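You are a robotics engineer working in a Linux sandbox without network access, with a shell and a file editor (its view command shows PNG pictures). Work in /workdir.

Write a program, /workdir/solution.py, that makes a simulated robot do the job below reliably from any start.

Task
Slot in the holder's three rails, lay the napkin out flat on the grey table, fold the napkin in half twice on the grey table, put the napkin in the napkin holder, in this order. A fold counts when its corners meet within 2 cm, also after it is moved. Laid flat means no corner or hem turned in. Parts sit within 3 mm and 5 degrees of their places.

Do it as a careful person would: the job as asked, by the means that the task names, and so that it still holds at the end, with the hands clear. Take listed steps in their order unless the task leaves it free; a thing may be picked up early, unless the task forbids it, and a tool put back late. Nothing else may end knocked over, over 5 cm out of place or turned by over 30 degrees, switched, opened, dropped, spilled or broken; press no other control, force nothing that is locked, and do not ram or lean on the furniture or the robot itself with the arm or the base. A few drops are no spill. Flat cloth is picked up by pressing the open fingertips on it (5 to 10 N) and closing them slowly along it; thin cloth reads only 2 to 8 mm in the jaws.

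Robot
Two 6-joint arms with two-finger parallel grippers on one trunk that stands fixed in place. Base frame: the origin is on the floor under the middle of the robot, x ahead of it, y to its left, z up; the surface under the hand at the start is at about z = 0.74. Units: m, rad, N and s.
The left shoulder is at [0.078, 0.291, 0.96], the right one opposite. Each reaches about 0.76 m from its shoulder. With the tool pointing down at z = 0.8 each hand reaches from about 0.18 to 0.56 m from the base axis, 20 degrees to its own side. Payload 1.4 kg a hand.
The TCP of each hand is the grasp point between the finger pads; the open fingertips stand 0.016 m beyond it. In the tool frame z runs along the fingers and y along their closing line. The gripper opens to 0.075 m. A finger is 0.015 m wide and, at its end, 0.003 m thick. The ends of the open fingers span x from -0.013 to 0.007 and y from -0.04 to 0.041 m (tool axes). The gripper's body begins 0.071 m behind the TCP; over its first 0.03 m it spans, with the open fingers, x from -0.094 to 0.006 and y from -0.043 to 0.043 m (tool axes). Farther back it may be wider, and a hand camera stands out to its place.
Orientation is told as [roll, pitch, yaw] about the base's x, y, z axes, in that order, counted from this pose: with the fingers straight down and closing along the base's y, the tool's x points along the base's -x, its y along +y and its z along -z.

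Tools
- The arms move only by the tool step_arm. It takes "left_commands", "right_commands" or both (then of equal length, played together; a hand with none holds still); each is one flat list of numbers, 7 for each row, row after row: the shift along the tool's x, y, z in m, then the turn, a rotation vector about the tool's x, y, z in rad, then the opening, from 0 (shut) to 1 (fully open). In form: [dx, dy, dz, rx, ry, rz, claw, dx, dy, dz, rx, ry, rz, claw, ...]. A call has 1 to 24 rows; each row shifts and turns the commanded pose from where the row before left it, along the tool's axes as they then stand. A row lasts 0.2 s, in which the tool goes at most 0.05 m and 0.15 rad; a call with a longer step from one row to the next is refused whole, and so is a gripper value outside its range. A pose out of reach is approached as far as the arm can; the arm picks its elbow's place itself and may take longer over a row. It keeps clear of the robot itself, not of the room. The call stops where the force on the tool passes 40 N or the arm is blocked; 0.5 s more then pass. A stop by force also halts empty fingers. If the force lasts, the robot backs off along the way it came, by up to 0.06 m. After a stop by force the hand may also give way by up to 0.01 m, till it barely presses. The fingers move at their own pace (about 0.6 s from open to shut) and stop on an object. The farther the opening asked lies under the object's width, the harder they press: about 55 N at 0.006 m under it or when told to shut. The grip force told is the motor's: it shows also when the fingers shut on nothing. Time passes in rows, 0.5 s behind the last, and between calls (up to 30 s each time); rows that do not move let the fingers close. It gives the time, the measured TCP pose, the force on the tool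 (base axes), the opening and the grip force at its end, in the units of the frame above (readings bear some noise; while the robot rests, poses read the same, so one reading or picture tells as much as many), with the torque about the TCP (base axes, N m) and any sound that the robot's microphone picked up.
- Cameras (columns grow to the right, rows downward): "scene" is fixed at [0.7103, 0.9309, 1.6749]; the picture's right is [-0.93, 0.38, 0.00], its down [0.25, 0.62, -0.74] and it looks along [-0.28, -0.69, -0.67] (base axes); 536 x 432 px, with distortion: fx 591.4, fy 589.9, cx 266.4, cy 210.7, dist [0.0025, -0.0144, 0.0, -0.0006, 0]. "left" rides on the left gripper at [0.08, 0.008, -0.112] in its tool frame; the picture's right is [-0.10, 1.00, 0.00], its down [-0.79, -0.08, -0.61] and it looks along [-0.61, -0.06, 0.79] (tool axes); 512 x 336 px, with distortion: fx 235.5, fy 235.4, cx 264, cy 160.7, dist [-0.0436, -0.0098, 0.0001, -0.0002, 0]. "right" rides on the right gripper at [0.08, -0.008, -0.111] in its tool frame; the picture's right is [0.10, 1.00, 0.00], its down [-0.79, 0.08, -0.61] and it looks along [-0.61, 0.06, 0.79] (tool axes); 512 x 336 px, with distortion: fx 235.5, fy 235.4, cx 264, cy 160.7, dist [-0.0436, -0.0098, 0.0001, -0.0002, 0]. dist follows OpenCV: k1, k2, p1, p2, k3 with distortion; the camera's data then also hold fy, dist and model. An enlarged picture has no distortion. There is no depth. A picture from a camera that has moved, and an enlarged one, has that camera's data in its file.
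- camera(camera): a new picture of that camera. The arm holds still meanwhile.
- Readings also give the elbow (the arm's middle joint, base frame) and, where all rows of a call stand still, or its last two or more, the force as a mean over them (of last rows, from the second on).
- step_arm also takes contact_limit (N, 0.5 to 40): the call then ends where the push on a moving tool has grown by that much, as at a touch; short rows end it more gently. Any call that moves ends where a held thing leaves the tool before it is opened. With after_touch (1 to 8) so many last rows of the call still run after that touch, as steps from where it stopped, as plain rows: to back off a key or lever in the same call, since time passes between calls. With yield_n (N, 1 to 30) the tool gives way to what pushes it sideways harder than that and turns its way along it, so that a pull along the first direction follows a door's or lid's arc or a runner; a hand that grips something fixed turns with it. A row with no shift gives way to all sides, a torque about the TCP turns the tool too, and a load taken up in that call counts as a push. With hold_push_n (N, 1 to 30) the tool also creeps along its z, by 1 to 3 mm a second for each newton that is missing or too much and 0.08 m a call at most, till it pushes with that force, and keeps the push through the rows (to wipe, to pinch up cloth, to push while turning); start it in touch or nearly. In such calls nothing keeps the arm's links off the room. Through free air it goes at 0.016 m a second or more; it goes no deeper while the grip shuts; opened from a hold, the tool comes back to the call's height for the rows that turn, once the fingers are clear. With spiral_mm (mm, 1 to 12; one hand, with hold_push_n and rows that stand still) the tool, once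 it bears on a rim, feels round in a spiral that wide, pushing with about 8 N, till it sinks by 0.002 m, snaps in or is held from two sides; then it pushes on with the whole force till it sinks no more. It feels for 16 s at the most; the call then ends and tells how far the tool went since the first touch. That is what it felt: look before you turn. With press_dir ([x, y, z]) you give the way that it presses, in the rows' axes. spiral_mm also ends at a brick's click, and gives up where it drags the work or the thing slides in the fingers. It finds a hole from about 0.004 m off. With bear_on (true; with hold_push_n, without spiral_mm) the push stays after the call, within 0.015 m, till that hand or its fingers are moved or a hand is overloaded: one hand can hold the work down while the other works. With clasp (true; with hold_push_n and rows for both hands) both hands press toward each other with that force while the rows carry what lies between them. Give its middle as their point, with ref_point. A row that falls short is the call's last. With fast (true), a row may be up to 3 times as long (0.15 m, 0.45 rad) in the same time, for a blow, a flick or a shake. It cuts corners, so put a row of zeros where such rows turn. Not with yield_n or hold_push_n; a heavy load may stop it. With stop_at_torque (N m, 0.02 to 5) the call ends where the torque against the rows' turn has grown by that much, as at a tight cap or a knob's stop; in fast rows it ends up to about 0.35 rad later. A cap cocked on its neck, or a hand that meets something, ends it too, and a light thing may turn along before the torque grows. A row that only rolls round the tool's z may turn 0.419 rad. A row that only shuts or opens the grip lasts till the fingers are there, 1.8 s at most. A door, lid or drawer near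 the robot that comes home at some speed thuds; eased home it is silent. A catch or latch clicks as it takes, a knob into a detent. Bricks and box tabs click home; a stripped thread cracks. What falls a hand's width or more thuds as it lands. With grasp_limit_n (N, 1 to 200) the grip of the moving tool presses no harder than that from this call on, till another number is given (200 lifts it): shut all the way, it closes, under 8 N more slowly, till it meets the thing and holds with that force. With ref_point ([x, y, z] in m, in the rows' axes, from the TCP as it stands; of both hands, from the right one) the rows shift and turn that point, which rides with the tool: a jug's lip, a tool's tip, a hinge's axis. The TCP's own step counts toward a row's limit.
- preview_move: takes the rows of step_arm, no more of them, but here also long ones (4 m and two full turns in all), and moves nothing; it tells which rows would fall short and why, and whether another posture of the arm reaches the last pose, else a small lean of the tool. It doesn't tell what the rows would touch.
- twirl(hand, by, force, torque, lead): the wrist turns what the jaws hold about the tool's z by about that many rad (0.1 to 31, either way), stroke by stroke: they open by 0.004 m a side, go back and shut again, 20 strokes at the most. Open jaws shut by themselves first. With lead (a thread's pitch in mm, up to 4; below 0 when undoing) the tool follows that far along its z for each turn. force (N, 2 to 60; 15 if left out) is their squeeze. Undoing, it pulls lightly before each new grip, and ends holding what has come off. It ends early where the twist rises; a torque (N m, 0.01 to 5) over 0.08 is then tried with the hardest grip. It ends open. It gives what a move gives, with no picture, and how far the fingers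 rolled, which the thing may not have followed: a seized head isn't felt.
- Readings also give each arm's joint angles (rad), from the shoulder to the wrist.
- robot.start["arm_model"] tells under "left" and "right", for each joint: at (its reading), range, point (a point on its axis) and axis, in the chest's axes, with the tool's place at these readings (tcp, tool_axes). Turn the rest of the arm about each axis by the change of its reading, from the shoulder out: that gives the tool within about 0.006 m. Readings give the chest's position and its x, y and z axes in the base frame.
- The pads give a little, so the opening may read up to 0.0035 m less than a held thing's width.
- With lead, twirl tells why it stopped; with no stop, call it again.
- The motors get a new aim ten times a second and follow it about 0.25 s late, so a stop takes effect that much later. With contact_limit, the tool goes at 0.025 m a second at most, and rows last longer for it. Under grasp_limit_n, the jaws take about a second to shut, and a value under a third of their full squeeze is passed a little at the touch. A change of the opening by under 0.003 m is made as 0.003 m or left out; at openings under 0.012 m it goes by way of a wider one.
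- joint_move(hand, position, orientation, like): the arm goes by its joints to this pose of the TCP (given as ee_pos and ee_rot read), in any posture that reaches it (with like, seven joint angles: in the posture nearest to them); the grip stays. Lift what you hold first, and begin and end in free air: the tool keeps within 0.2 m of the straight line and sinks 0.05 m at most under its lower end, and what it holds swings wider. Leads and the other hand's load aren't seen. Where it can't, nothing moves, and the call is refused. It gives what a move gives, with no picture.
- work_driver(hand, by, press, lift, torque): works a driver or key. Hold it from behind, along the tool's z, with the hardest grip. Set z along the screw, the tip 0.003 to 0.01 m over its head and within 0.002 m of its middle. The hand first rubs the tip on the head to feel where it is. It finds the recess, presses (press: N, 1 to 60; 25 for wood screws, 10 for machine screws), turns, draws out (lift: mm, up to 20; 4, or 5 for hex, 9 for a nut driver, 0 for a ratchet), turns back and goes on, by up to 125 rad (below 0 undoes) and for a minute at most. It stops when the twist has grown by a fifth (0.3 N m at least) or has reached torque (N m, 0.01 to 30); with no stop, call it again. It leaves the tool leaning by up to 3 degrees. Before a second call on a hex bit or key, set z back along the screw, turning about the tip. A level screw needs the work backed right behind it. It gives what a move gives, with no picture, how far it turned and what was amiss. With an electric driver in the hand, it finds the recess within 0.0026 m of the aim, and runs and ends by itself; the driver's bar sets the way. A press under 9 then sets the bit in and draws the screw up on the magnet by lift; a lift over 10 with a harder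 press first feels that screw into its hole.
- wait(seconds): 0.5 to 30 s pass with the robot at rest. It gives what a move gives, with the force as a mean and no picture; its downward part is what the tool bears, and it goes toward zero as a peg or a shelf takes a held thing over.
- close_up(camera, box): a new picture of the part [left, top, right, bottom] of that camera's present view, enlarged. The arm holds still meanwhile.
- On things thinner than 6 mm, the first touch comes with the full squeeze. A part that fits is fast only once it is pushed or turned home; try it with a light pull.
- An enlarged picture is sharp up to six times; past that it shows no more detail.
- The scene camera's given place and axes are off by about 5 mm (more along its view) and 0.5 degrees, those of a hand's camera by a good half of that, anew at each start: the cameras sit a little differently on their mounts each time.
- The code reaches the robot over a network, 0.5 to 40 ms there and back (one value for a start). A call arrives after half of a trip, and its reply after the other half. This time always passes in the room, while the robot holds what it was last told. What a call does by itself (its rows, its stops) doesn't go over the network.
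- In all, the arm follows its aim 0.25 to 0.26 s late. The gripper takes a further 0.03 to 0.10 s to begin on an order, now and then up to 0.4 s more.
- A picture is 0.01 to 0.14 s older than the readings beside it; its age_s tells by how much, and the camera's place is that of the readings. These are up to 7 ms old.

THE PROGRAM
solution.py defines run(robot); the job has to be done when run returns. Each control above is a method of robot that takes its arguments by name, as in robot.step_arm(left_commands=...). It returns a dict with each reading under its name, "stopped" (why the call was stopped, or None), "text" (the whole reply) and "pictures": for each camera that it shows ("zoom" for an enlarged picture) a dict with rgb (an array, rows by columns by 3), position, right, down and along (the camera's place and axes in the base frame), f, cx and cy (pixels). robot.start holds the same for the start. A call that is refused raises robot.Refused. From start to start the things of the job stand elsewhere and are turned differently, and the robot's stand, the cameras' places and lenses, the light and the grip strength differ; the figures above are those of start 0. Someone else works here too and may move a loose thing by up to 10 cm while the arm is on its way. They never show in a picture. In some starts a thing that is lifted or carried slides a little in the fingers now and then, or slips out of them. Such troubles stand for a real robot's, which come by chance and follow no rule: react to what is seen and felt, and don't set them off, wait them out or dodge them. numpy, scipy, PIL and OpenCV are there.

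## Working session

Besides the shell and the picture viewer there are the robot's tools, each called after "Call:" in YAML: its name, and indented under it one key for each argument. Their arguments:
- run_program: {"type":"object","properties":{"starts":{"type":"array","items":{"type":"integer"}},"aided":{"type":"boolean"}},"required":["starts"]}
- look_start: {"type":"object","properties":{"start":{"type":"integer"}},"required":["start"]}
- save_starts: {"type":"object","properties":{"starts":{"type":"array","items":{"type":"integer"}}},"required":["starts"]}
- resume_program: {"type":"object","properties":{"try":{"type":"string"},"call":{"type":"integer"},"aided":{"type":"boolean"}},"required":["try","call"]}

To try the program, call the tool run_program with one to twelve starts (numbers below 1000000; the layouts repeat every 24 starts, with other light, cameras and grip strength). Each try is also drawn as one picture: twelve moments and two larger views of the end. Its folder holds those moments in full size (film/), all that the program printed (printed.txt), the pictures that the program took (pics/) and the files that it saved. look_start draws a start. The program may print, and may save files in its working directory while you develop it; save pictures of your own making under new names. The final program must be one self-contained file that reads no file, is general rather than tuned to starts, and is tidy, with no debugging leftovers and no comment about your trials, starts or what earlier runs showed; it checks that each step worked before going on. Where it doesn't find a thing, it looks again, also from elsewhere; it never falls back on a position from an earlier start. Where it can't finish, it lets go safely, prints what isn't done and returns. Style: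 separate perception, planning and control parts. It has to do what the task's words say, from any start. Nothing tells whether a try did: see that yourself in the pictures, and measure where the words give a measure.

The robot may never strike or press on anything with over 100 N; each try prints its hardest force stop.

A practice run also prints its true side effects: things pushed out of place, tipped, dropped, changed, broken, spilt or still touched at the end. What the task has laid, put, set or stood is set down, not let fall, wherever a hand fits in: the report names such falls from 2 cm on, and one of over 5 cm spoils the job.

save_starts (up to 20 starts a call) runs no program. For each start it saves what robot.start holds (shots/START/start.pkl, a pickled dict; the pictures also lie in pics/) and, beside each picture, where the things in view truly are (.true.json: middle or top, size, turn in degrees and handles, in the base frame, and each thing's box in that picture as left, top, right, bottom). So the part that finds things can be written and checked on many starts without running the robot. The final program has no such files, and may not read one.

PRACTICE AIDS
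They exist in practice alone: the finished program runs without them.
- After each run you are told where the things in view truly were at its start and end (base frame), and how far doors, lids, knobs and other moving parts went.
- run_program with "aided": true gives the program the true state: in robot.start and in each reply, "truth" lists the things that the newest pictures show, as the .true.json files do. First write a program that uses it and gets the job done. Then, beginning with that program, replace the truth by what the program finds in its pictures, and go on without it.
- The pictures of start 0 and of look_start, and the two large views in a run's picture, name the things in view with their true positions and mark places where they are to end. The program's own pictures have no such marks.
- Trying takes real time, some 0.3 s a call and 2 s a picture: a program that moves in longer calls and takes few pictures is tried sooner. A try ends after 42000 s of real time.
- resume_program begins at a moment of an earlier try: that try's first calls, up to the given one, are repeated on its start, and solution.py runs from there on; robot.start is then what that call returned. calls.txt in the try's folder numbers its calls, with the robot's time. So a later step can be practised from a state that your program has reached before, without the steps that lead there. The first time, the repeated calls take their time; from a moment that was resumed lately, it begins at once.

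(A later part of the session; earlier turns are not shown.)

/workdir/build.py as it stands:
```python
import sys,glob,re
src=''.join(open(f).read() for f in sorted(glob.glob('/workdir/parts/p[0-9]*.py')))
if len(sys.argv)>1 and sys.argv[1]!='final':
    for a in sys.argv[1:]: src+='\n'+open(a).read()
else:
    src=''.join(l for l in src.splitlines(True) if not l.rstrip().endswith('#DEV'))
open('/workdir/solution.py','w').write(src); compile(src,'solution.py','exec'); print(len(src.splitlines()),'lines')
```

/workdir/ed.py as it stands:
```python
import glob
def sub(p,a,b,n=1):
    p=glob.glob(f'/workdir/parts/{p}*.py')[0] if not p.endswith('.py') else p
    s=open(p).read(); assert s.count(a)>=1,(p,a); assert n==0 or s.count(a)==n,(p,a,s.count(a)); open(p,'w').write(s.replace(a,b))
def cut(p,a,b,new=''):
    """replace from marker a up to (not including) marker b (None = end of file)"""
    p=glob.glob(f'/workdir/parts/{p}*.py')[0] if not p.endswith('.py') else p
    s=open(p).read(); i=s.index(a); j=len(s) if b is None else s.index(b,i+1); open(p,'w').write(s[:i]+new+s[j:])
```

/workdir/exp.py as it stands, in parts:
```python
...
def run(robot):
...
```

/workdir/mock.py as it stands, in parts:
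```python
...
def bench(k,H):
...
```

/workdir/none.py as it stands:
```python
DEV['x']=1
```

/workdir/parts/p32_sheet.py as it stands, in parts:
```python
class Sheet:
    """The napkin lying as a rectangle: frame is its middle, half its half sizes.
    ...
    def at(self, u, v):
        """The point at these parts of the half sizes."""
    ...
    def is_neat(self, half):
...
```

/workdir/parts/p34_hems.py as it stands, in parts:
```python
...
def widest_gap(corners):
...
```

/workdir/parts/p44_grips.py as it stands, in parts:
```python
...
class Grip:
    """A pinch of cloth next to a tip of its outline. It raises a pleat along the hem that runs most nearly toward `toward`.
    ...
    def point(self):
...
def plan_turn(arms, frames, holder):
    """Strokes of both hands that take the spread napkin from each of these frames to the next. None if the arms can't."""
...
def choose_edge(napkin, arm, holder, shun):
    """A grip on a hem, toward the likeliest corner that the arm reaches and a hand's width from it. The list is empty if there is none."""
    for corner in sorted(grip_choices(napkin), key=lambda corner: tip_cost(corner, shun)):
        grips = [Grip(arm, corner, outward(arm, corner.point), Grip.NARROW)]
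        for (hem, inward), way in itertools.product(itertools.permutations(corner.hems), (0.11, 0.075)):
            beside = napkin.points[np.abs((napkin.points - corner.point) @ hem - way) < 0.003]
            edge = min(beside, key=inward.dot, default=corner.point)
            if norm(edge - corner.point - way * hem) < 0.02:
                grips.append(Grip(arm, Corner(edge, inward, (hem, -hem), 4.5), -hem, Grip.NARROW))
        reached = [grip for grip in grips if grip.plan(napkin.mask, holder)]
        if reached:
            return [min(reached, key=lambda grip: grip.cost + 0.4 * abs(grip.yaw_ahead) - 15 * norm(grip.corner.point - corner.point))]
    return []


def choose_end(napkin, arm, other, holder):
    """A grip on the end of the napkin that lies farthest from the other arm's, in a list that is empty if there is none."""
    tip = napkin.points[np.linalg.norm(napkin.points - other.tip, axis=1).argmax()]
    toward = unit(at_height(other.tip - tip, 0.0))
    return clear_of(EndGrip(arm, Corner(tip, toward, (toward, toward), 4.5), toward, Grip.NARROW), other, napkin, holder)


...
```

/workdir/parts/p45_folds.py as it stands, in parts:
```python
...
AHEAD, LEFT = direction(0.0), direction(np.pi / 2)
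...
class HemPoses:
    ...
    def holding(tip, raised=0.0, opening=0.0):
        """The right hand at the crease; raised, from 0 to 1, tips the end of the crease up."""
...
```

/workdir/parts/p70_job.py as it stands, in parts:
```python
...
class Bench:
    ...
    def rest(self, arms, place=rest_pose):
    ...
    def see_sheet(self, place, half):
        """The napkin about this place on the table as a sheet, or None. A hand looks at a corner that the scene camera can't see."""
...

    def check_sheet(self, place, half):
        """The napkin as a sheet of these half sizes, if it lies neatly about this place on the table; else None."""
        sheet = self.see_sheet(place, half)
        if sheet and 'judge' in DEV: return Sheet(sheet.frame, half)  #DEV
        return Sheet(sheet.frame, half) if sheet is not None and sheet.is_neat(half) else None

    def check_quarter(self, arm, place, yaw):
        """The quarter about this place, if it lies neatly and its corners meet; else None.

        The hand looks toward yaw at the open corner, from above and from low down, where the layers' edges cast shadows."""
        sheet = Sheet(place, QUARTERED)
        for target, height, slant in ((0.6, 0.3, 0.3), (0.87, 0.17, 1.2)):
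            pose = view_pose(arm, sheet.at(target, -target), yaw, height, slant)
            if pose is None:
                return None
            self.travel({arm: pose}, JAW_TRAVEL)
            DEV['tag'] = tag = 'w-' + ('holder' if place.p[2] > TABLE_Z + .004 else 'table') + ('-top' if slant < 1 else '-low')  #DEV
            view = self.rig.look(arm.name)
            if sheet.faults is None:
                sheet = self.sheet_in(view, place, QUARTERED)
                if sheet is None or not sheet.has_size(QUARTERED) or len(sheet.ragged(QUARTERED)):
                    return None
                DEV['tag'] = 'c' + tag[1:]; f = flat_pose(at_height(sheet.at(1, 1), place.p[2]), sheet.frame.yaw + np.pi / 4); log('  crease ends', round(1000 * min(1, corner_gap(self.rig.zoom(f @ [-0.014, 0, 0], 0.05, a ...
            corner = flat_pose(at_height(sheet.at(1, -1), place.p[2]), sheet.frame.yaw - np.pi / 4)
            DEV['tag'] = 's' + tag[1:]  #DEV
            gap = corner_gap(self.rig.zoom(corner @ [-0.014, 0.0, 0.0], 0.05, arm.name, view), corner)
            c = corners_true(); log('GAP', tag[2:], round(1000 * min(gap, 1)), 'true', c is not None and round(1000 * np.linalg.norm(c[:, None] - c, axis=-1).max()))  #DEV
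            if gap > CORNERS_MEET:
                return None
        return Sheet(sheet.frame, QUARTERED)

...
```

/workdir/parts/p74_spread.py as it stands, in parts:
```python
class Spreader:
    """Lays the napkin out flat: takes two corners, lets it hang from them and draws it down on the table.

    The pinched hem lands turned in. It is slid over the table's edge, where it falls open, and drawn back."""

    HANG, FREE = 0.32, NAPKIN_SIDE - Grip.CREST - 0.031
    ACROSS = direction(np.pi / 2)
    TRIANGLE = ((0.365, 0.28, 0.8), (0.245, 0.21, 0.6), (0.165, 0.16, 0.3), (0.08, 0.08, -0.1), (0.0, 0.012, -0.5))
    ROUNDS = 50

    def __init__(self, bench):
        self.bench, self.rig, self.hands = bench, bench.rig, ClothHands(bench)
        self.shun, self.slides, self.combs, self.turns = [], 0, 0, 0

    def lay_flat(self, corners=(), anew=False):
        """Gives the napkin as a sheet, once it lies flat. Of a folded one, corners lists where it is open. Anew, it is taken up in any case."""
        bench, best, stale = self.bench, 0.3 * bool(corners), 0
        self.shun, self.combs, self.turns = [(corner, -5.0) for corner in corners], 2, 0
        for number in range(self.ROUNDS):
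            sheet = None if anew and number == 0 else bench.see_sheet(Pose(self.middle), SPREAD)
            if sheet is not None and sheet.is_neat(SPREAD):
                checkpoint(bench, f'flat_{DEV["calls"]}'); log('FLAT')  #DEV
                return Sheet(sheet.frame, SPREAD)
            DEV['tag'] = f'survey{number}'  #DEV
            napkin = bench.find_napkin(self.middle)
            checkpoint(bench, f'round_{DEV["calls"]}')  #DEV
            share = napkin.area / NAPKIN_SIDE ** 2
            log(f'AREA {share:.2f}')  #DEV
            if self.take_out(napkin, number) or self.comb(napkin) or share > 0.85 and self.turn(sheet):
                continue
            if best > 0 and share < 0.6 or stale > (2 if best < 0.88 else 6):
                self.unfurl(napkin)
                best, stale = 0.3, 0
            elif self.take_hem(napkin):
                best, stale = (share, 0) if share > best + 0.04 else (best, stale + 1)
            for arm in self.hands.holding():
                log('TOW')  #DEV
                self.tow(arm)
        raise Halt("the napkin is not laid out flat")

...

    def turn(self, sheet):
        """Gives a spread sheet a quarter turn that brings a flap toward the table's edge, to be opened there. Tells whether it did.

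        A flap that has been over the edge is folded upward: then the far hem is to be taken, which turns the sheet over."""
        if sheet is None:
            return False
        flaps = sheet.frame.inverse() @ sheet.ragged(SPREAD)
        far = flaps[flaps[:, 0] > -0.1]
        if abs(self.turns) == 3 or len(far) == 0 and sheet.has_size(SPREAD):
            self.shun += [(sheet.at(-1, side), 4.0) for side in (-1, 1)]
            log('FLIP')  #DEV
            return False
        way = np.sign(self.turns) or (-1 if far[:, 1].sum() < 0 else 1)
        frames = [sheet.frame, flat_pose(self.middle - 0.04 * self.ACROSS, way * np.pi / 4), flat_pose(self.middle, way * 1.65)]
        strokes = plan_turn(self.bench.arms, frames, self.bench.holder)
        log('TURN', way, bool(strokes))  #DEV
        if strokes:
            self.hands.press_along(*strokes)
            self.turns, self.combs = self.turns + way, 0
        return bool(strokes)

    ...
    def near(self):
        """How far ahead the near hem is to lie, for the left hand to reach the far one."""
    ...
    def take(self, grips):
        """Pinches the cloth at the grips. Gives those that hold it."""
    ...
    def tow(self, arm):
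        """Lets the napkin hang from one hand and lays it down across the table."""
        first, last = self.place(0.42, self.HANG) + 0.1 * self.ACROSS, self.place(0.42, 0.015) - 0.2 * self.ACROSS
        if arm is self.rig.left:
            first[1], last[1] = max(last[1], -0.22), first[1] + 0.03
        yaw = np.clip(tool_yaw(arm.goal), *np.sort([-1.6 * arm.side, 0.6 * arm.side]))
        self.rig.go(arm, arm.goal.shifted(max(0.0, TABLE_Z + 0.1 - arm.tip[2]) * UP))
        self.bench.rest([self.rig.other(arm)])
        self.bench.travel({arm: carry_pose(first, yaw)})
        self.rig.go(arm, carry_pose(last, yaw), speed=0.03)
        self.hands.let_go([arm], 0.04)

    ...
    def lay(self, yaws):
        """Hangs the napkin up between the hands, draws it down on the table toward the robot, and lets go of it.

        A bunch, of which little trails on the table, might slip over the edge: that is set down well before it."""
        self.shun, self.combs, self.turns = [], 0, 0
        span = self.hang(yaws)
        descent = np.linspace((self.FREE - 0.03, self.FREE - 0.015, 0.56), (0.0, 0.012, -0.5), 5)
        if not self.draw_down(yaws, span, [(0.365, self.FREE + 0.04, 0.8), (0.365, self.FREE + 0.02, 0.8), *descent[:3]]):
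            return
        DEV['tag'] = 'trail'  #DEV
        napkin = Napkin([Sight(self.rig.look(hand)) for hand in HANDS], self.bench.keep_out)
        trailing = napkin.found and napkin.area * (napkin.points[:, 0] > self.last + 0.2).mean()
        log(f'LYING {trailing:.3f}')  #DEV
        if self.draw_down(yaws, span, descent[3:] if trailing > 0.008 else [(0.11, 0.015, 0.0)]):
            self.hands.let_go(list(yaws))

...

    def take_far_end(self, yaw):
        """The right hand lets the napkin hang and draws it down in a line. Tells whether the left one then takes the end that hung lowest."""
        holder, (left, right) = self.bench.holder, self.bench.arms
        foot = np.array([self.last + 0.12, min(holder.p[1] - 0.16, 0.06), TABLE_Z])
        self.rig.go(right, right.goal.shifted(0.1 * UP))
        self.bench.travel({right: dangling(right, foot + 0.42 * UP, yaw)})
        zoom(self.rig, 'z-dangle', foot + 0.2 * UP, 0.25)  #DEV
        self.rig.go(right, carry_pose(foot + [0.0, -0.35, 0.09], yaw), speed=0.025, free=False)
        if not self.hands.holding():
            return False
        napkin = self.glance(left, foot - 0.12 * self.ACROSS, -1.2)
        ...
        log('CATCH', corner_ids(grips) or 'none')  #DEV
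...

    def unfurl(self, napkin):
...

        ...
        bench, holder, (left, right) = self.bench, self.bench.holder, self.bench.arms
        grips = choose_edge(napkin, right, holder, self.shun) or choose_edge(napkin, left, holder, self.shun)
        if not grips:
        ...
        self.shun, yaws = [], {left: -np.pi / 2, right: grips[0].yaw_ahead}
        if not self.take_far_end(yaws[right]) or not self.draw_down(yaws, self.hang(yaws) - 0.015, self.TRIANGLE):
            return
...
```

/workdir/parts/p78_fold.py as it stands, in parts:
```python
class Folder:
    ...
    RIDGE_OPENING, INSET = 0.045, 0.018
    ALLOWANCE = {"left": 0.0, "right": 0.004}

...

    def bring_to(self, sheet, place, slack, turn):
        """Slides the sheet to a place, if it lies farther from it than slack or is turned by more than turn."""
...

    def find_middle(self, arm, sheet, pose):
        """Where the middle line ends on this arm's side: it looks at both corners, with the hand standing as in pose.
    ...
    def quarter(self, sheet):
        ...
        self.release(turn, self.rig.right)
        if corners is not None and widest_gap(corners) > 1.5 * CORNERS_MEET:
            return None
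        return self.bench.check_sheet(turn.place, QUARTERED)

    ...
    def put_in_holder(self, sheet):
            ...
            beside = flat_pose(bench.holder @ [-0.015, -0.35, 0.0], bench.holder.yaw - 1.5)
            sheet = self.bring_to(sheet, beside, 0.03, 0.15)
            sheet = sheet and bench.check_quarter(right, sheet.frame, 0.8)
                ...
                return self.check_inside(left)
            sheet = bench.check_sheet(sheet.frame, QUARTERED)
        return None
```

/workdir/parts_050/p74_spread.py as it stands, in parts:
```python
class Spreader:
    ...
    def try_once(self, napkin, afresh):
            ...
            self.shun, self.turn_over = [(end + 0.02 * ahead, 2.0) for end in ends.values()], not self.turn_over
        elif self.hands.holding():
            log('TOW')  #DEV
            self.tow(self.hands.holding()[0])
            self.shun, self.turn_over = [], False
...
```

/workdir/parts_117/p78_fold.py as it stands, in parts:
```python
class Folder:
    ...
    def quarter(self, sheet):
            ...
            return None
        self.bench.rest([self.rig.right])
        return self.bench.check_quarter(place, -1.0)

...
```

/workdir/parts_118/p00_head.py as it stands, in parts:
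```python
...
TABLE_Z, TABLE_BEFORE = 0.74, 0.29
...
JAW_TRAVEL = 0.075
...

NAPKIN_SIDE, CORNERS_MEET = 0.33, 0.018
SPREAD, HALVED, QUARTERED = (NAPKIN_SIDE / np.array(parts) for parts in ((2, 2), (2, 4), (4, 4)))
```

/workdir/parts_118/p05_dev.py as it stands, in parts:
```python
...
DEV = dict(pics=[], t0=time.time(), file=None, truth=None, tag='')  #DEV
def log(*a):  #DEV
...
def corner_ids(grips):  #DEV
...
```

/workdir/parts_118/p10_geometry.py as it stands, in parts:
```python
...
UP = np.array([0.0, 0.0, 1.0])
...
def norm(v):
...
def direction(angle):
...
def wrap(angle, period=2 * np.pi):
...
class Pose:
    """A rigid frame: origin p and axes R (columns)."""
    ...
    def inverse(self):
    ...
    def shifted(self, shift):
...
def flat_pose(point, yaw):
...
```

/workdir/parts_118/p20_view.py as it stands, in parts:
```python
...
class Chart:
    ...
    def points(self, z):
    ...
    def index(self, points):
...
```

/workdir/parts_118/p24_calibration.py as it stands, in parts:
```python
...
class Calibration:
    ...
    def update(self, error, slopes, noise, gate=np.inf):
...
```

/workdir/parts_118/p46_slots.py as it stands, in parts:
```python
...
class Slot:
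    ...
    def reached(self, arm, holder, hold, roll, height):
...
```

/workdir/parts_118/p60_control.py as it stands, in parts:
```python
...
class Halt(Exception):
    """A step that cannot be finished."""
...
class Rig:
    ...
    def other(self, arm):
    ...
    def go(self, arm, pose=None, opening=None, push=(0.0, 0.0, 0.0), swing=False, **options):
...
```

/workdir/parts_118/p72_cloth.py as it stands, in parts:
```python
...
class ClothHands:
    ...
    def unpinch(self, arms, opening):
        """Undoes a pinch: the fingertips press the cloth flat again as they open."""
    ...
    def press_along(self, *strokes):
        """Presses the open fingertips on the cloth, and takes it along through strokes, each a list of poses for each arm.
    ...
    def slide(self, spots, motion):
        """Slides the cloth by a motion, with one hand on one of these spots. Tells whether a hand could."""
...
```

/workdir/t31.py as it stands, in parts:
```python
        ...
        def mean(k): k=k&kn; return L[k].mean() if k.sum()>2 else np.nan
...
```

View /workdir/view/a.png

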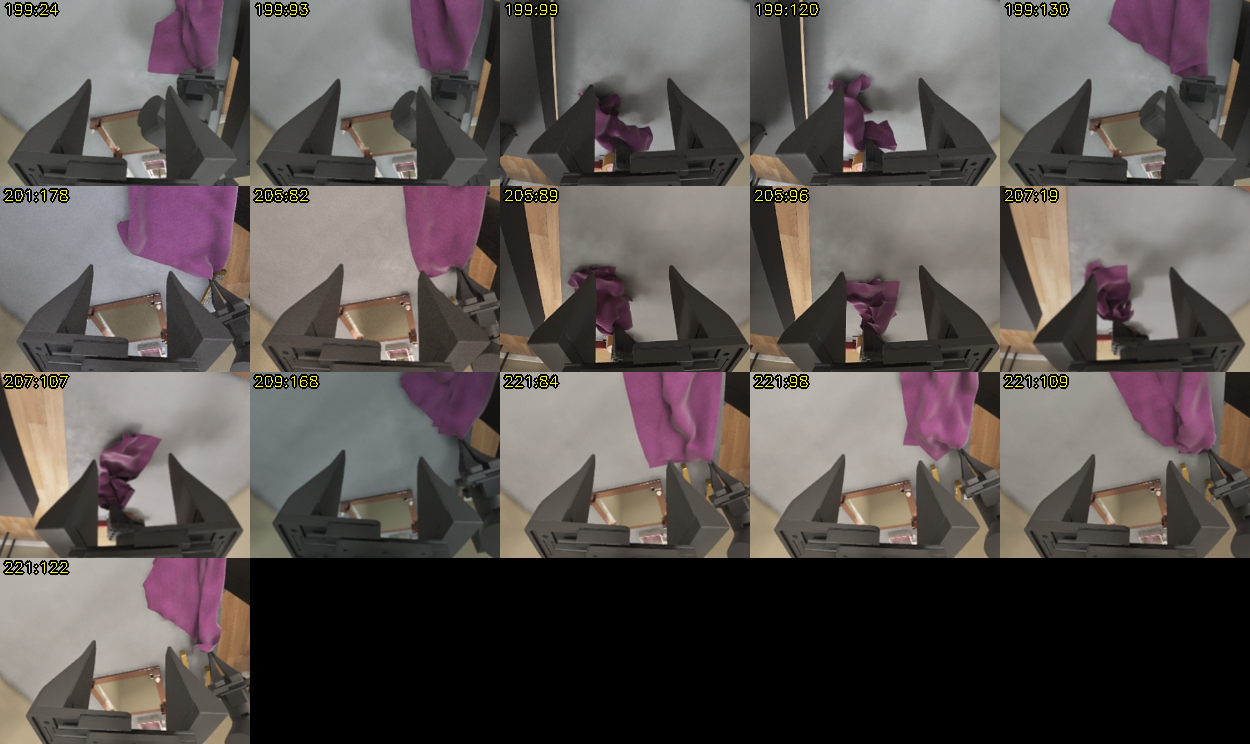

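```bash
cd /workdir && cat > e.py <<'EOF'
from ed import *
sub('p44','''    """A grip on the end of the napkin that lies farthest from the other arm's, in a list that is empty if there is none."""
    tip = napkin.points[np.linalg.norm(napkin.points - other.tip, axis=1).argmax()]''','''    """A grip on this arm's end of a napkin that the other one holds, in a list that is empty if there is none."""
    tip = napkin.points[(napkin.points @ direction(1.75 * arm.side)).argmax()]''')
sub('p44','''    """A grip on a hem, toward the likeliest corner that the arm reaches and a hand's width from it. The list is empty if there is none."""''',
 '''    """Grips on a hem a hand's width from the likeliest corner that the arm reaches, and then on that corner. None if there is none."""''')
sub('p44','''        if reached:
            return [min(reached, key=lambda grip: grip.cost + 0.4 * abs(grip.yaw_ahead) - 15 * norm(grip.corner.point - corner.point))]
    return []''','''        if grips[0] in reached:
            edges = sorted(reached[1:], key=lambda grip: grip.cost + 0.4 * abs(grip.yaw_ahead) - 15 * norm(grip.corner.point - corner.point))
            return edges[:1] + grips[:1]
    return None''')
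sub('p44','(0.11, 0.075)','(0.1, 0.07)')
cut('p74','''        grips = choose_edge(napkin, right''','''        if not self.take_far_end''','''        grip = self.take_edge(napkin)
        if grip is None or grip.arm is left:
            return
        self.shun, yaws = [], {left: -np.pi / 2, right: grip.yaw_ahead}
''')
sub('p74','''    def take_far_end(self''','''    def take_edge(self, napkin):
        """Pinches a single layer, if it can, with the right hand where that reaches the napkin. Gives the grip that holds, or None."""
        grips = choose_edge(napkin, self.rig.right, self.bench.holder, self.shun) or choose_edge(napkin, self.rig.left, self.bench.holder, self.shun)
        if grips is None:
            raise Halt("the napkin lies out of reach")
        self.bench.rest([self.rig.other(grips[0].arm)])
        for grip in grips:
            log('GRIPS', [(g.corner.point[:2].round(3).tolist(), round(g.corner.flaw, 1), round(float(g.cost), 2)) for g in [grip]], f"U:{corner_ids([grip])}")  #DEV
            if self.take([grip]):
                if grip.arm.width < self.ONE_LAYER or grip is grips[-1]:
                    return grip
                self.hands.unpinch([grip.arm], Grip.NARROW)
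        return None

    def take_far_end(self''')
sub('p74','    ROUNDS = 50','    ONE_LAYER = 0.00235\n    ROUNDS = 50')
sub('p74','''            for arm in self.hands.holding():
                log('TOW')  #DEV
                self.tow(arm)''','''            if self.hands.holding():
                log('TOW')  #DEV
                self.tow(max(self.hands.holding(), key=lambda arm: arm.width))''')
sub('p74','''        self.rig.go(arm, arm.goal.shifted(max(0.0, TABLE_Z + 0.1 - arm.tip[2]) * UP))
        self.bench.rest([self.rig.other(arm)])
''','''        self.rig.go(self.rig.other(arm), opening=JAW_TRAVEL)
        self.bench.rest([self.rig.other(arm)])
''')
EOF
python e.py; grep -v "^    t=\|cal chi\|RESYNC\|  pic \|CHECKP\|GAPS" runs/121_start211/log.txt | grep -A46 -B3 -m1 "^FLAT" | grep -v "  corner \|pressed\|slips" | cut -c1-220;  grep -B4 -m1 "PUT False" runs/121_start205/log.txt | cut -c1-220; grep -B6 -m1 "^FLAT" runs/121_start211/log.txt | grep pic
```

```text
NAPKIN check1 open 0.94 top 0.757 [[528, -347, 747], [669, -67, 741], [396, 78, 741], [232, -198, 741]] sides [331. 314. 309. 321.]
SHEET [ 462. -132.] -0.48 [325. 323.] rim [10.  8.  7.  6.  6.] unseen 3 place [ 410. -127.] 0.0
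  over left [  3.2 -10.1   0. ] 0.0 [336. 331.] [ 3.  5. nan nan]
FLAT
  over right [ -5.8 -13.3   0. ] -0.024 [326. 325.] [nan nan nan nan]
FOLD {'left': None, 'right': [0.393, -0.258, 0.74, -2.05, 0.3, -0.02]}
FOLD1 False
NAPKIN check1 open 0.94 top 0.757 [[528, -347, 747], [669, -67, 741], [396, 78, 741], [232, -198, 741]] sides [331. 314. 309. 321.]
SHEET [ 462. -132.] -0.48 [325. 323.] rim [10.  8.  7.  6.  6.] unseen 3 place [ 410. -127.] 0.0
  over left [ 1.3 -7.4  0. ] 0.003 [336. 330.] [ 3.  4. nan nan]
FLAT
  over right [ -6.2 -13.1   0. ] -0.024 [326. 325.] [nan nan nan nan]
FOLD {'left': None, 'right': [0.394, -0.259, 0.74, -2.05, 0.3, -0.02]}
FOLD1 False
AREA 0.94
  hems [(np.float64(-2.9), [0.68, -0.07], [0.53, -0.34]), (np.float64(-1.6), [0.65, -0.07], [0.53, -0.34]), (np.float64(-1.2), [0.23, -0.2], [0.53, -0.34])] -0.7
SLIDE [('right', array([ 0.32 , -0.134,  0.74 ]), array([ 0.22 , -0.182,  0.74 ]), 0.5)]
NAPKIN check1 open 0.94 top 0.757 [[489, -309, 746], [557, -18, 741], [231, 60, 741], [189, -262, 716]] sides [305. 299. 335. 326.]
SHEET [ 363. -132.] -0.2 [331. 316.] rim [32. 25. 19. 13. 12.] unseen 0 place [ 410. -127.] 0.0
AREA 0.94
TURN -1 True
NAPKIN z-comb open 0.9 top 0.757 [[450, -375, 743], [593, -70, 741], [358, 62, 741], [182, -213, 724]] sides [314. 337. 270. 327.]
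NAPKIN z-comb open 0.88 top 0.762 [[314, -319, 745], [614, -171, 741], [506, 78, 741], [194, -26, 740]] sides [317. 335. 271. 329.]
NAPKIN check1 open 0.88 top 0.758 [[319, -321, 743], [614, -172, 741], [508, 78, 741], [193, -26, 740]] sides [321. 330. 272. 332.]
SHEET [ 407. -108.] 0.44 [322. 310.] rim [26. 20. 17. 14. 12.] unseen 1 place [ 410. -127.] 0.0
AREA 0.89
PULL -0.02 -0.2
COMB [292. 280.] [530. 486.] edge 0.200 way 0.161 0.101 True True
NAPKIN z-comb open 0.76 top 0.76 [[203, -323, 741], [495, -191, 741], [359, 79, 741], [199, -18, 640]] sides [321. 320. 302. 213.]
NAPKIN z-comb open 0.93 top 0.756 [[421, -367, 741], [682, -160, 741], [519, 74, 741], [232, -94, 741]] sides [332. 333. 285. 333.]
NAPKIN check1 open 0.94 top 0.757 [[421, -368, 741], [682, -161, 741], [519, 75, 741], [233, -94, 741]] sides [332. 333. 287. 332.]
SHEET [ 466. -140.] 0.6 [331. 316.] rim [20. 15. 13. 12. 10.] unseen 0 place [ 410. -127.] 0.0
AREA 0.95
TURN -1 True
NAPKIN z-comb open 0.85 top 0.772 [[248, -304, 741], [472, -375, 741], [639, -81, 741], [321, 19, 741]] sides [331. 235. 338. 333.]
  pic 71 scene z-check
NAPKIN check4 open 0.26 top 0.763 [[399, -267, 741], [397, -257, 741], [393, -251, 741], [402, -268, 742]] sides [ 3. 10.  7. 19.]
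GAPS4 xy gaps [ 3.  7. 10. 12. 17. 19.]
SHEET [ 475. -204.] -1.73 [129. 168.] rim [17. 16.  8.  6.  5.] unseen 0 place [ 468. -196.] -1.53
PUT False
  pic 57 left over
```

```bash
cd /workdir && grep -h -B3 "^FLAT" runs/1{14,17,18,20,21}*/log.txt | grep SHEET | tr -d '[]' | awk '{printf "(%d,%d,%.2f) ", $2-$(NF-2), $3-$(NF-1), $4}'; echo; grep -h "^SLIDE\|^SHEET.*1[0-9][0-9]\. 1[0-9][0-9]\.\] rim\|^PUT" runs/121_start{205,201}/log.txt | sed 's/array//g; s/rim.*unseen//' | cut -c1-150 | head -32; python sv.py 121_start205 scene z-check 4 0.6 - '3:7'
```

```text
(28,14,0.03) (5,2,0.00) (32,-19,0.03) (9,-7,0.02) (3,-14,0.07) (6,-27,0.01) (6,-11,0.04) (6,-11,0.04) (22,-1,0.03) (23,-10,0.03) (31,-1,0.25) (13,0,-0.05) (15,6,0.04) (-1,21,0.10) (-17,1,-0.01) (-5,-3,-0.03) (-3,-25,0.03) (28,-8,-0.06) (31,25,0.01) (23,1,0.05) (25,-13,0.02) (-1,2,-0.00) (-11,-13,-0.02) (22,20,-0.04) (7,23,-0.06) (15,17,0.04) (-5,-18,-0.01) (4,-5,-0.03) (5,-15,0.01) 
SHEET [ 492. -189.] 2.91 [165. 168.]  0 place [ 512. -211.] 2.84
SLIDE [('right', ([ 0.492, -0.189,  0.74 ]), ([ 0.468, -0.196,  0.74 ]), 1.2)]
SHEET [ 479. -187.] -2.25 [161. 167.]  0 place [ 468. -196.] -2.17
SLIDE [('right', ([ 0.479, -0.187,  0.74 ]), ([ 0.468, -0.196,  0.74 ]), 0.72)]
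SHEET [ 475. -204.] -1.73 [129. 168.]  0 place [ 468. -196.] -1.53
PUT False
SHEET [ 489. -122.] 2.88 [170. 175.]  0 place [ 491. -142.] 2.78
SLIDE [('right', ([ 0.489, -0.122,  0.74 ]), ([ 0.532, -0.148,  0.74 ]), 1.2)]
SHEET [ 543. -149.] -2.36 [168. 172.]  0 place [ 532. -148.] -2.21
SLIDE [('right', ([ 0.543, -0.149,  0.74 ]), ([ 0.532, -0.148,  0.74 ]), 0.86)]
SHEET [ 542. -153.] -1.76 [165. 166.]  0 place [ 532. -148.] -1.5
SLIDE [('right', ([ 0.542, -0.153,  0.74 ]), ([ 0.532, -0.148,  0.74 ]), 0.26)]
SHEET [ 538. -152.] -1.52 [167. 165.]  0 place [ 532. -148.] -1.5
SHEET [ 527. -173.] -1.54 [163. 164.]  8 place [ 538. -152.] -1.52
PUT False
SHEET [ 482. -123.] 2.94 [163. 175.]  0 place [ 479. -142.] 2.84
SLIDE [('right', ([ 0.482, -0.123,  0.74 ]), ([ 0.532, -0.148,  0.74 ]), 1.2)]
SHEET [ 541. -148.] -2.4 [166. 171.]  0 place [ 532. -148.] -2.15
SLIDE [('right', ([ 0.541, -0.148,  0.74 ]), ([ 0.532, -0.148,  0.74 ]), 0.9)]
SHEET [ 540. -154.] -1.8 [161. 163.]  0 place [ 532. -148.] -1.5
SLIDE [('right', ([ 0.54 , -0.154,  0.74 ]), ([ 0.532, -0.148,  0.74 ]), 0.29)]
SHEET [ 539. -153.] -1.53 [163. 163.]  0 place [ 532. -148.] -1.5
SHEET [ 527. -171.] -1.55 [162. 162.]  9 place [ 539. -153.] -1.53
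PUT True
4
```

View /workdir/view/a.png

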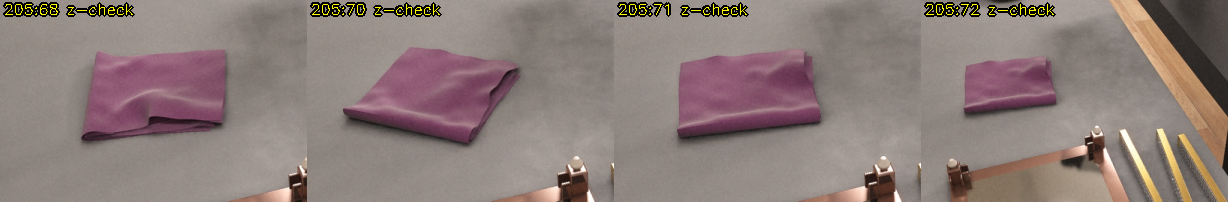

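```bash
cd /workdir && cat > e.py <<'EOF'
from ed import *
cut('p78','    def bring_to','    def find_middle','''    def bring_to(self, sheet, place):
        """Slides the quarter to a place. Where that rolls its last crease under, it draws it back a little."""
        step = sheet.frame
        for _ in range(8):
            sheet = self.bench.see_sheet(step, QUARTERED)
            if sheet is None or sheet.half.max() > 1.25 * QUARTERED[0]:
                return None
            self.open_corners, turn = [sheet.at(1, -1)], wrap(place.yaw - sheet.frame.yaw)
            if sheet.half[0] < QUARTERED[0] - 0.009:
                step, place = sheet.frame @ Pose(0.06 * AHEAD), place @ Pose(0.02 * AHEAD)
            elif norm(sheet.frame.p - place.p) > 0.035 or abs(turn) > 0.15:
                step = flat_pose(place.p, sheet.frame.yaw + np.clip(1.2 * turn, -1.3, 1.3))
            else:
                return Sheet(sheet.frame, QUARTERED)
            spots = [sheet.frame.p] + sorted((sheet.at(u, v) for u in (-0.4, 0.4) for v in (-0.4, 0.4)), key=lambda spot: norm(spot - step.p))
            if not self.hands.slide(spots, step @ sheet.frame.inverse()):
                return None
        return None

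''')
sub('p78','self.bring_to(sheet, beside, 0.03, 0.15)','self.bring_to(sheet, beside)')
sub('p78','''            sheet = bench.check_sheet(sheet.frame, QUARTERED)
''','')
sub('p78','''        if corners is not None and widest_gap(corners) > 1.5 * CORNERS_MEET:
            return None
        return self.bench.check_sheet(turn.place, QUARTERED)''','''        self.bench.rest([self.rig.right])
        return Sheet(turn.place, QUARTERED) if corners is None or widest_gap(corners) < 1.4 * CORNERS_MEET else None''')
cut('p70','    def check_sheet','    def check_quarter','')
sub('p74','''            if sheet is not None and sheet.is_neat(SPREAD):''','''            if sheet is not None and self.square(sheet):
                continue
            if sheet is not None and sheet.is_neat(SPREAD):''')
sub('p74','''    def turn(self, sheet):''','''    def square(self, sheet):
        """Slides a spread sheet that lies askew, or is neat but out of place, to its place. Tells whether it did."""
        astray = abs(sheet.frame.yaw) > 0.27 or sheet.is_neat(SPREAD) and norm(sheet.frame.p - self.middle) > 0.05
        if not astray or sheet.half.min() < 0.145 or self.slides > 1:
            return False
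        strokes = plan_turn(self.bench.arms, [sheet.frame, flat_pose(self.middle, -0.15 * sheet.frame.yaw)], self.bench.holder)
        log('SLIDE-SQUARE', bool(strokes))  #DEV
        if strokes:
            self.hands.press_along(*strokes)
            self.slides += 1
        return bool(strokes)

    def turn(self, sheet):''')
sub('p74','''            self.turns, self.combs = self.turns + way, 0''','''            self.turns, self.combs, self.slides = self.turns + way, 0, 0''')
sub('p74','''        self.shun, self.combs, self.turns = [], 0, 0
''','''        self.shun, self.combs, self.turns, self.slides = [], 0, 0, 0
''')
sub('p74','''        self.shun, self.combs, self.turns = [(corner, -5.0) for corner in corners], 2, 0''','''        self.shun, self.combs, self.turns, self.slides = [(corner, -5.0) for corner in corners], 2, 0, 0''')
EOF
python e.py; grep -n check_sheet parts/*; cat ft.py | head -30; cat > t89.py <<'EOF'
import subprocess,re,numpy as np
A=[]
for g in ('11[1-48]*','12*'):
  for l in subprocess.run(['python','ft.py',g],capture_output=True,text=True).stdout.splitlines():
    if l[:1]=='1': v=[int(x) for p in re.findall(r'\(\s*([-+]\d+),\s*([-+]\d+)\)',l) for x in p]; A.append([int(l[:3]),int(l.split()[1]),int(l.split()[2])]+v)
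A=np.array(A,float); A=A[(np.abs(A[:,11:15])<45).all(1)]; print(len(A)); np.set_printoptions(precision=2,suppress=True)
M=np.c_[A[:,3:7],np.ones(len(A))]
for k,n in zip(range(11,15),('L21x','L21y','L43x','L43y')):
    w=np.linalg.lstsq(M,A[:,k],rcond=None)[0]; print(n,w,A[:,k].mean().round(1),A[:,k].std().round(1),(A[:,k]-M@w).std().round(1))
for s in (A[:,0]<118,A[:,0]>=118): print(A[s][:,[3,4,5,6,11,12,13,14]].mean(0),A[s][:,[3,4,5,6,11,12,13,14]].std(0))
EOF
python t89.py
```

```text
# per-layer fold errors: python ft.py globs
import sys,glob,re,ast,numpy as np
def rows(globs):
  for d in sorted(sum([glob.glob('runs/'+g) for g in globs.split(',')],[])):
    H={}; n=0; c=None; rounds=0; F=None
    for l in open(d+'/log.txt'):
        if l.startswith('GRIPS'): rounds+=1
        if l.startswith('HEM'):
            H[l.split()[1]]=np.array(ast.literal_eval(l[l.index('[['):]),float)
            if l.split()[1]=='left' and 'before' in H:
                b=H['before'][:4]; near=np.argsort(b[:,0])[:2]
                top,bot=sorted(near,key=lambda i:-b[i,2]) if F is None else sorted(near,key=lambda i:-F[i,0])
                far=lambda i:[j for j in ((i+1)%4,(i-1)%4) if j not in near][0]
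                n+=1; yield d,n,rounds,dict(H),top,bot,far(top),far(bot); H={}
        if l.startswith('NAPKIN z-pinched'): F=np.array(ast.literal_eval(l[l.index('[['):l.index(']]')+2]),float)
if __name__=='__main__':
  f=lambda v:'(%+3d,%+3d)'%tuple(v[:2]); A=[]
  print('run        rounds Fnear     Ffar      hold(t-b) hold-tip | L2-L1     L4-L3     top-low@land  @left  aimerr  max')
  for d,n,r,H,t,b,ft,fb in rows(sys.argv[1]):
    B,L,N,S=H['before'],H['left'],H['land'],H['aside']
    top=lambda X:(X[t]+X[b]-X[ft]-X[fb])/2
    m=np.linalg.norm(L[:4,None,:2]-L[None,:4,:2],axis=-1).max()
    v=[B[t]-B[b],B[ft]-B[fb],S[t]-S[b],(H['at'][t]+H['at'][b])/2-H['at'][4],L[fb]-L[ft],L[t]-L[b],top(N),top(L),(N[ft]+N[fb])/2]
    print(d[5:].replace('_start',':'),n,'%2d'%r,*map(f,v),'%3d'%m, 'z',L[[ft,fb,b,t],2].astype(int))
    if m<35: A.append(np.array(v)[:,:2])
  print('mean        ',*map(f,np.mean(A,0))); print('std         ',*map(f,np.std(A,0)))
51
L21x [ -0.07  -0.09   0.98   0.07 -10.13] -9.7 9.1 4.7
L21y [ 0.29  0.08 -0.25 -0.45 -8.68] -8.1 8.0 6.5
L43x [ 0.98 -0.1   0.06  0.22 -0.87] 1.5 7.9 4.6
L43y [ 0.36  0.21 -0.3  -0.02 -1.9 ] -0.7 4.9 4.6
[  1.68   1.39  -0.13   1.35 -10.87  -8.48   1.19  -1.61] [6.41 6.53 8.6  8.78 9.13 6.9  6.8  5.89]
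[ 3.9   4.1   2.35 -1.45 -7.8  -7.45  1.95  0.7 ] [8.25 3.95 8.5  9.06 8.67 9.39 9.41 2.3 ]
```

```bash
cd /workdir && cat f2.py; python f2.py '12[01]*' 2>&1 | tail -16
```

```text
import sys,glob,re,ast,numpy as np
for g in sys.argv[1:]:
  for d in sorted(glob.glob('runs/'+g)):
    on=False; c0=None
    for l in open(d+'/log.txt'):
        if l.startswith('NAPKIN'): c=np.array(ast.literal_eval(l[l.index('[['):l.index(']]')+2]))[:,:2].astype(float); tag=l.split()[1]
        if l.startswith('FOLD {'):
            if 'None' in l: continue
            on=True; c0=c; far=np.argsort(c[:,1])[:2]; near=np.argsort(c[:,1])[2:]; R=far[np.argsort(c[far,0])]; L=near[np.argsort(c[near,0])]
            P=ast.literal_eval(l[5:]); out=[d[5:].replace('_start',':'),'aim L%+d R%+d'%(P['left'][0]*1000-c[L,0].mean(),P['right'][0]*1000-c[R,0].mean())]; 
        if not on: continue
        if l.startswith('  widths {'): out.append('w'+','.join(k[0]+str(round(v*1e4)) for k,v in ast.literal_eval(l[9:l.index('}')+1]).items()))
        if l.startswith('NAPKIN') and tag in('hems','z-pinched'): out.append('L%+d%+d R%+d%+d'%(*(c-c0)[L,0],*(c-c0)[R,0]))
        if l.startswith('NAPKIN') and tag=='z-laid':
            y=-.55; p=c@np.array([[np.cos(y),-np.sin(y)],[np.sin(y),np.cos(y)]]); out.append('=> L%+d R%+d shear %+d'%((p[L[1]]-p[L[0]])[1],(p[R[1]]-p[R[0]])[1],(p[L[1]]-p[L[0]])[0]))
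        if l.startswith('FOLD1'): on=False; print(' | '.join(out))
120:195 | aim L-5 R-10 | wl19,r17 | L+19-18 R+21-16 | => L+1 R+2 shear -3
120:218 | aim L-2 R-5 | wl21,r23 | L+17-19 R+24-11 | => L+0 R+3 shear -1
121:199 | aim L-2 R-10 | wl20,r20 | L+19-20 R+31-18 | => L+1 R-9 shear -1
121:201 | aim L+2 R+6 | wl22,r18 | L+14-18 R+25-12 | => L+3 R+2 shear -4
121:201 | aim L+3 R+5 | wl20,r22 | L+22-26 R+21-10 | => L+2 R-1 shear +11
121:203 | aim L+18 R-2 | wl21,r17 | L+21-14 R+19-38 | => L-10 R-16 shear +20
121:203 | aim L+10 R-3 | wl21,r23 | L+22-14 R+21-17 | => L+1 R+1 shear -1
121:205 | aim L+4 R-8 | wl19,r21 | L+23-16 R+22-17 | => L+4 R+3 shear +5
121:207 | aim L+0 R+11 | wl20,r20 | L+22-13 R+21-24 | => L+13 R+16 shear -6
121:209 | aim L+8 R+1 | wl18,r18 | L+16-20 R+21-12 | => L+1 R+0 shear +7
121:209 | aim L+6 R+0 | wl18,r21 | L+16-21 R+23-34 | => L+1 R-33 shear +25
121:211 | aim L-1 R+6 | wl17,r22 | L+15-22 R+24-12 | => L+1 R-3 shear +2
121:221 | aim L+3 R+5 | wl20,r18 | L+18-17 R+23-17 | => L+4 R+2 shear +4
```

```bash
cd /workdir && cat > f3.py <<'EOF'
import sys,glob,re,ast,numpy as np
A=[]
for g in sys.argv[1:]:
  for d in sorted(glob.glob('runs/'+g)):
    st={}; cor={}
    for l in open(d+'/log.txt'):
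        if l.startswith('NAPKIN'): c=np.array(ast.literal_eval(l[l.index('[['):l.index(']]')+2]))[:,:2].astype(float); tag=l.split()[1]
        if l.startswith('FLAT'):
            c0=c; far=np.argsort(c[:,1])[:2]; near=np.argsort(c[:,1])[2:]; I=dict(right=far[np.argsort(c[far,0])],left=near[np.argsort(c[near,0])]); st={h:dict(n=0,side=np.linalg.norm(c[I[h][0]]-c[I[h][1]])) for h in I}
        if not st: continue
        if l.startswith('  widths {') and 'drifts' in l:
            W=ast.literal_eval(l[9:l.index('}')+1]); D=ast.literal_eval(l[l.index('drifts')+7:])
            for (h,w),dr in zip(W.items(),D): st[h].update(n=st[h]['n']+1,w=w*1000,dr=dr)
        if l.startswith('NAPKIN') and tag=='z-pinched':
            for h in I: st[h]['mv']=(c-c0)[I[h],0]
        if l.startswith('NAPKIN') and tag=='z-laid' and 'dr' in st['left']:
            y=-.55; p=c@np.array([[np.cos(y),-np.sin(y)],[np.sin(y),np.cos(y)]])
            for h in I: s=st[h]; A.append([int(d[5:8]),int(d[-3:]),h=='right',s['n'],s['side'],s['w']*10,s['dr'],*s['mv'],(p[I[h][1]]-p[I[h][0]])[1]])
        if l.startswith('FOLD1'): st={}
A=np.array(A).round().astype(int)
for r in (0,1):
    for s in (A[:,0]<118,A[:,0]>=118): print('LR'[r],np.sort(A[s&(A[:,2]==r),-1]).tolist())
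print('run start right n side w drift mv F'); print(A[np.abs(A[:,-1]-1)>7]); G=A[np.abs(A[:,-1]-1)<=7]
for r in (0,1): print(G[G[:,2]==r].mean(0).round(1),G[G[:,2]==r].std(0).round(1))
EOF
python f3.py '11[3-8]*' '12*'
```

```text
L [-1, -1, 0, 0, 0, 1, 2, 2, 2, 2, 3, 6, 11, 13, 16, 22]
L [-11, -1, -1, 0, 1, 1, 1, 1, 2, 2, 2, 2, 2, 2, 2, 2, 3, 4, 5, 5, 7, 13, 15]
R [-6, -5, -3, -2, 1, 1, 2, 2, 4, 5, 7, 8, 9, 13, 17, 23]
R [-34, -17, -16, -10, -9, -3, -3, -2, -1, 1, 1, 1, 1, 2, 2, 3, 3, 3, 3, 4, 4, 7, 17]
run start right n side w drift mv F
[[114 168   1   1 332  19   3  23 -19  17]
 [114 172   1   1 325  20   2  23 -15   9]
 [114 174   1   1 332  21  -2  48 -20  23]
 [114 174   0   1 332  18   0  19 -20  13]
 [114 174   0   1 325  18   1  17 -23  16]
 [114 177   0   1 333  19   2  19 -17  11]
 [114 178   1   1 323  19   0  14 -16  13]
 [114 178   0   1 333  22   2  28 -27  22]
 [118 190   0   1 329  21   1  52 -29  15]
 [118 191   1   1 323  18   5  15 -27 -17]
 [118 194   1   1 330  19  -1  24 -46 -10]
 [121 199   1   1 330  20   3  31 -18  -9]
 [121 203   1   1 335  17   0  19 -38 -16]
 [121 203   0   1 321  21   1  21 -14 -11]
 [121 207   1   1 330  20  -2  21 -24  17]
 [121 207   0   1 328  20   4  22 -13  13]
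 [121 209   1   1 333  21   2  23 -34 -34]]
[117.6 189.3   0.    1.  330.5  19.4   0.8  17.8 -18.8   1.8] [ 2.8 15.5  0.   0.   3.   1.5  1.5  2.4  2.4  1.9]
[117.3 188.4   1.    1.  330.3  19.7   0.7  21.8 -16.6   1.4] [ 2.8 15.4  0.   0.   3.9  1.9  1.4  2.5  4.   3.4]
```

```bash
cd /workdir && cat > g1.py <<'EOF'
import sys,glob,re,ast,numpy as np
for g in sys.argv[1:]:
  for d in sorted(glob.glob('runs/'+g)):
    out=None
    for l in open(d+'/log.txt'):
        if l.startswith('FOLD2 True') or out is None and l.startswith('NAPKIN check4'): out=[]
        if out is None: continue
        if l.startswith('NAPKIN'): c=np.array(ast.literal_eval(l[l.index('[['):l.index(']]')+2])); out.append('%s:%d'%(l.split()[1].replace('check4','c').replace('z-',''),np.linalg.norm(c[:,None]-c,axis=-1).max()))
        if l.startswith(('PUT','DONE','NAPKIN z-inside')):
            if any('tow' in o for o in out): print(d[5:],*out[-12:])
            out=None
EOF
python g1.py '10[5-9]*' '11[0-4]*'
```

```text
110_start127 down:16 push0:16 push1:16 lift:16 traced:16 shut:17 tow:17 laid:8 s-holder-low:8 s-holder-top:8 c:8 inside:8
111_start146 c:10 c:10 c:10 c:10 c:10 under:10 tow:9 laid:8 s-holder-low:8 s-holder-top:8 c:8 inside:8
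111_start148 c:17 c:16 under:16 tow:17 laid:13 s-holder-low:13 s-holder-top:13 c:13 inside:13
111_start153 c:12 c:12 under:12 tow:11 laid:10 s-holder-low:9 s-holder-top:9 c:9 inside:9
111_start155 c:28 c:28 under:27 tow:27 laid:19 s-holder-low:19 s-holder-top:19 c:19 inside:19
112_start154 c:45 c:45 under:43 tow:43 laid:30 s-holder-low:28 s-holder-top:28 c:28 inside:28
112_start156 c:22 c:22 under:22 tow:25 laid:23 s-holder-low:22 s-holder-top:22 c:22 inside:22
112_start160 c:41 c:41 c:41 under:40 tow:45 laid:45 s-holder-low:46 s-holder-top:46 c:46 inside:46
112_start161 c:32 c:30 under:30 tow:23 laid:18 s-holder-low:19 s-holder-top:19 c:19 inside:19
112_start162 c:29 c:28 under:28 tow:29 laid:19 s-holder-low:19 s-holder-top:19 c:19 inside:19
112_start162 c:9 c:9 under:8 tow:9 laid:6 s-holder-low:6 s-holder-top:6 c:6 inside:6
112_start164 c:19 c:20 under:20 tow:20 laid:16 s-holder-low:16 s-holder-top:16 c:16 inside:16
112_start165 c:14 c:16 c:18 under:18 tow:19 laid:25 s-holder-low:25 s-holder-top:25 c:25 inside:25
114_start170 c:12 c:11 c:10 c:11 under:10 tow:10 laid:6 c:6 inside:6
114_start172 c:14 c:14 under:13 tow:13 laid:8 c:9 inside:9
114_start173 c:14 c:10 under:10 tow:9 laid:8 c:7 inside:7
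114_start174 c:55 c:53 c:53 under:54 tow:55 laid:50 c:50 inside:50
114_start175 c:14 c:15 c:17 c:18 under:17 tow:12 laid:7 c:7 inside:7
114_start177 c:17 c:16 c:16 under:15 tow:13 laid:11 c:11 inside:11
```

```bash
cd /workdir && cat > e.py <<'EOF'
from ed import *
sub('p78','"right": 0.004}','"right": 0.002}')
sub('p00','0.33, 0.018','0.33, 0.019')
EOF
python e.py; python build.py none.py
```

```text
3231 lines
```

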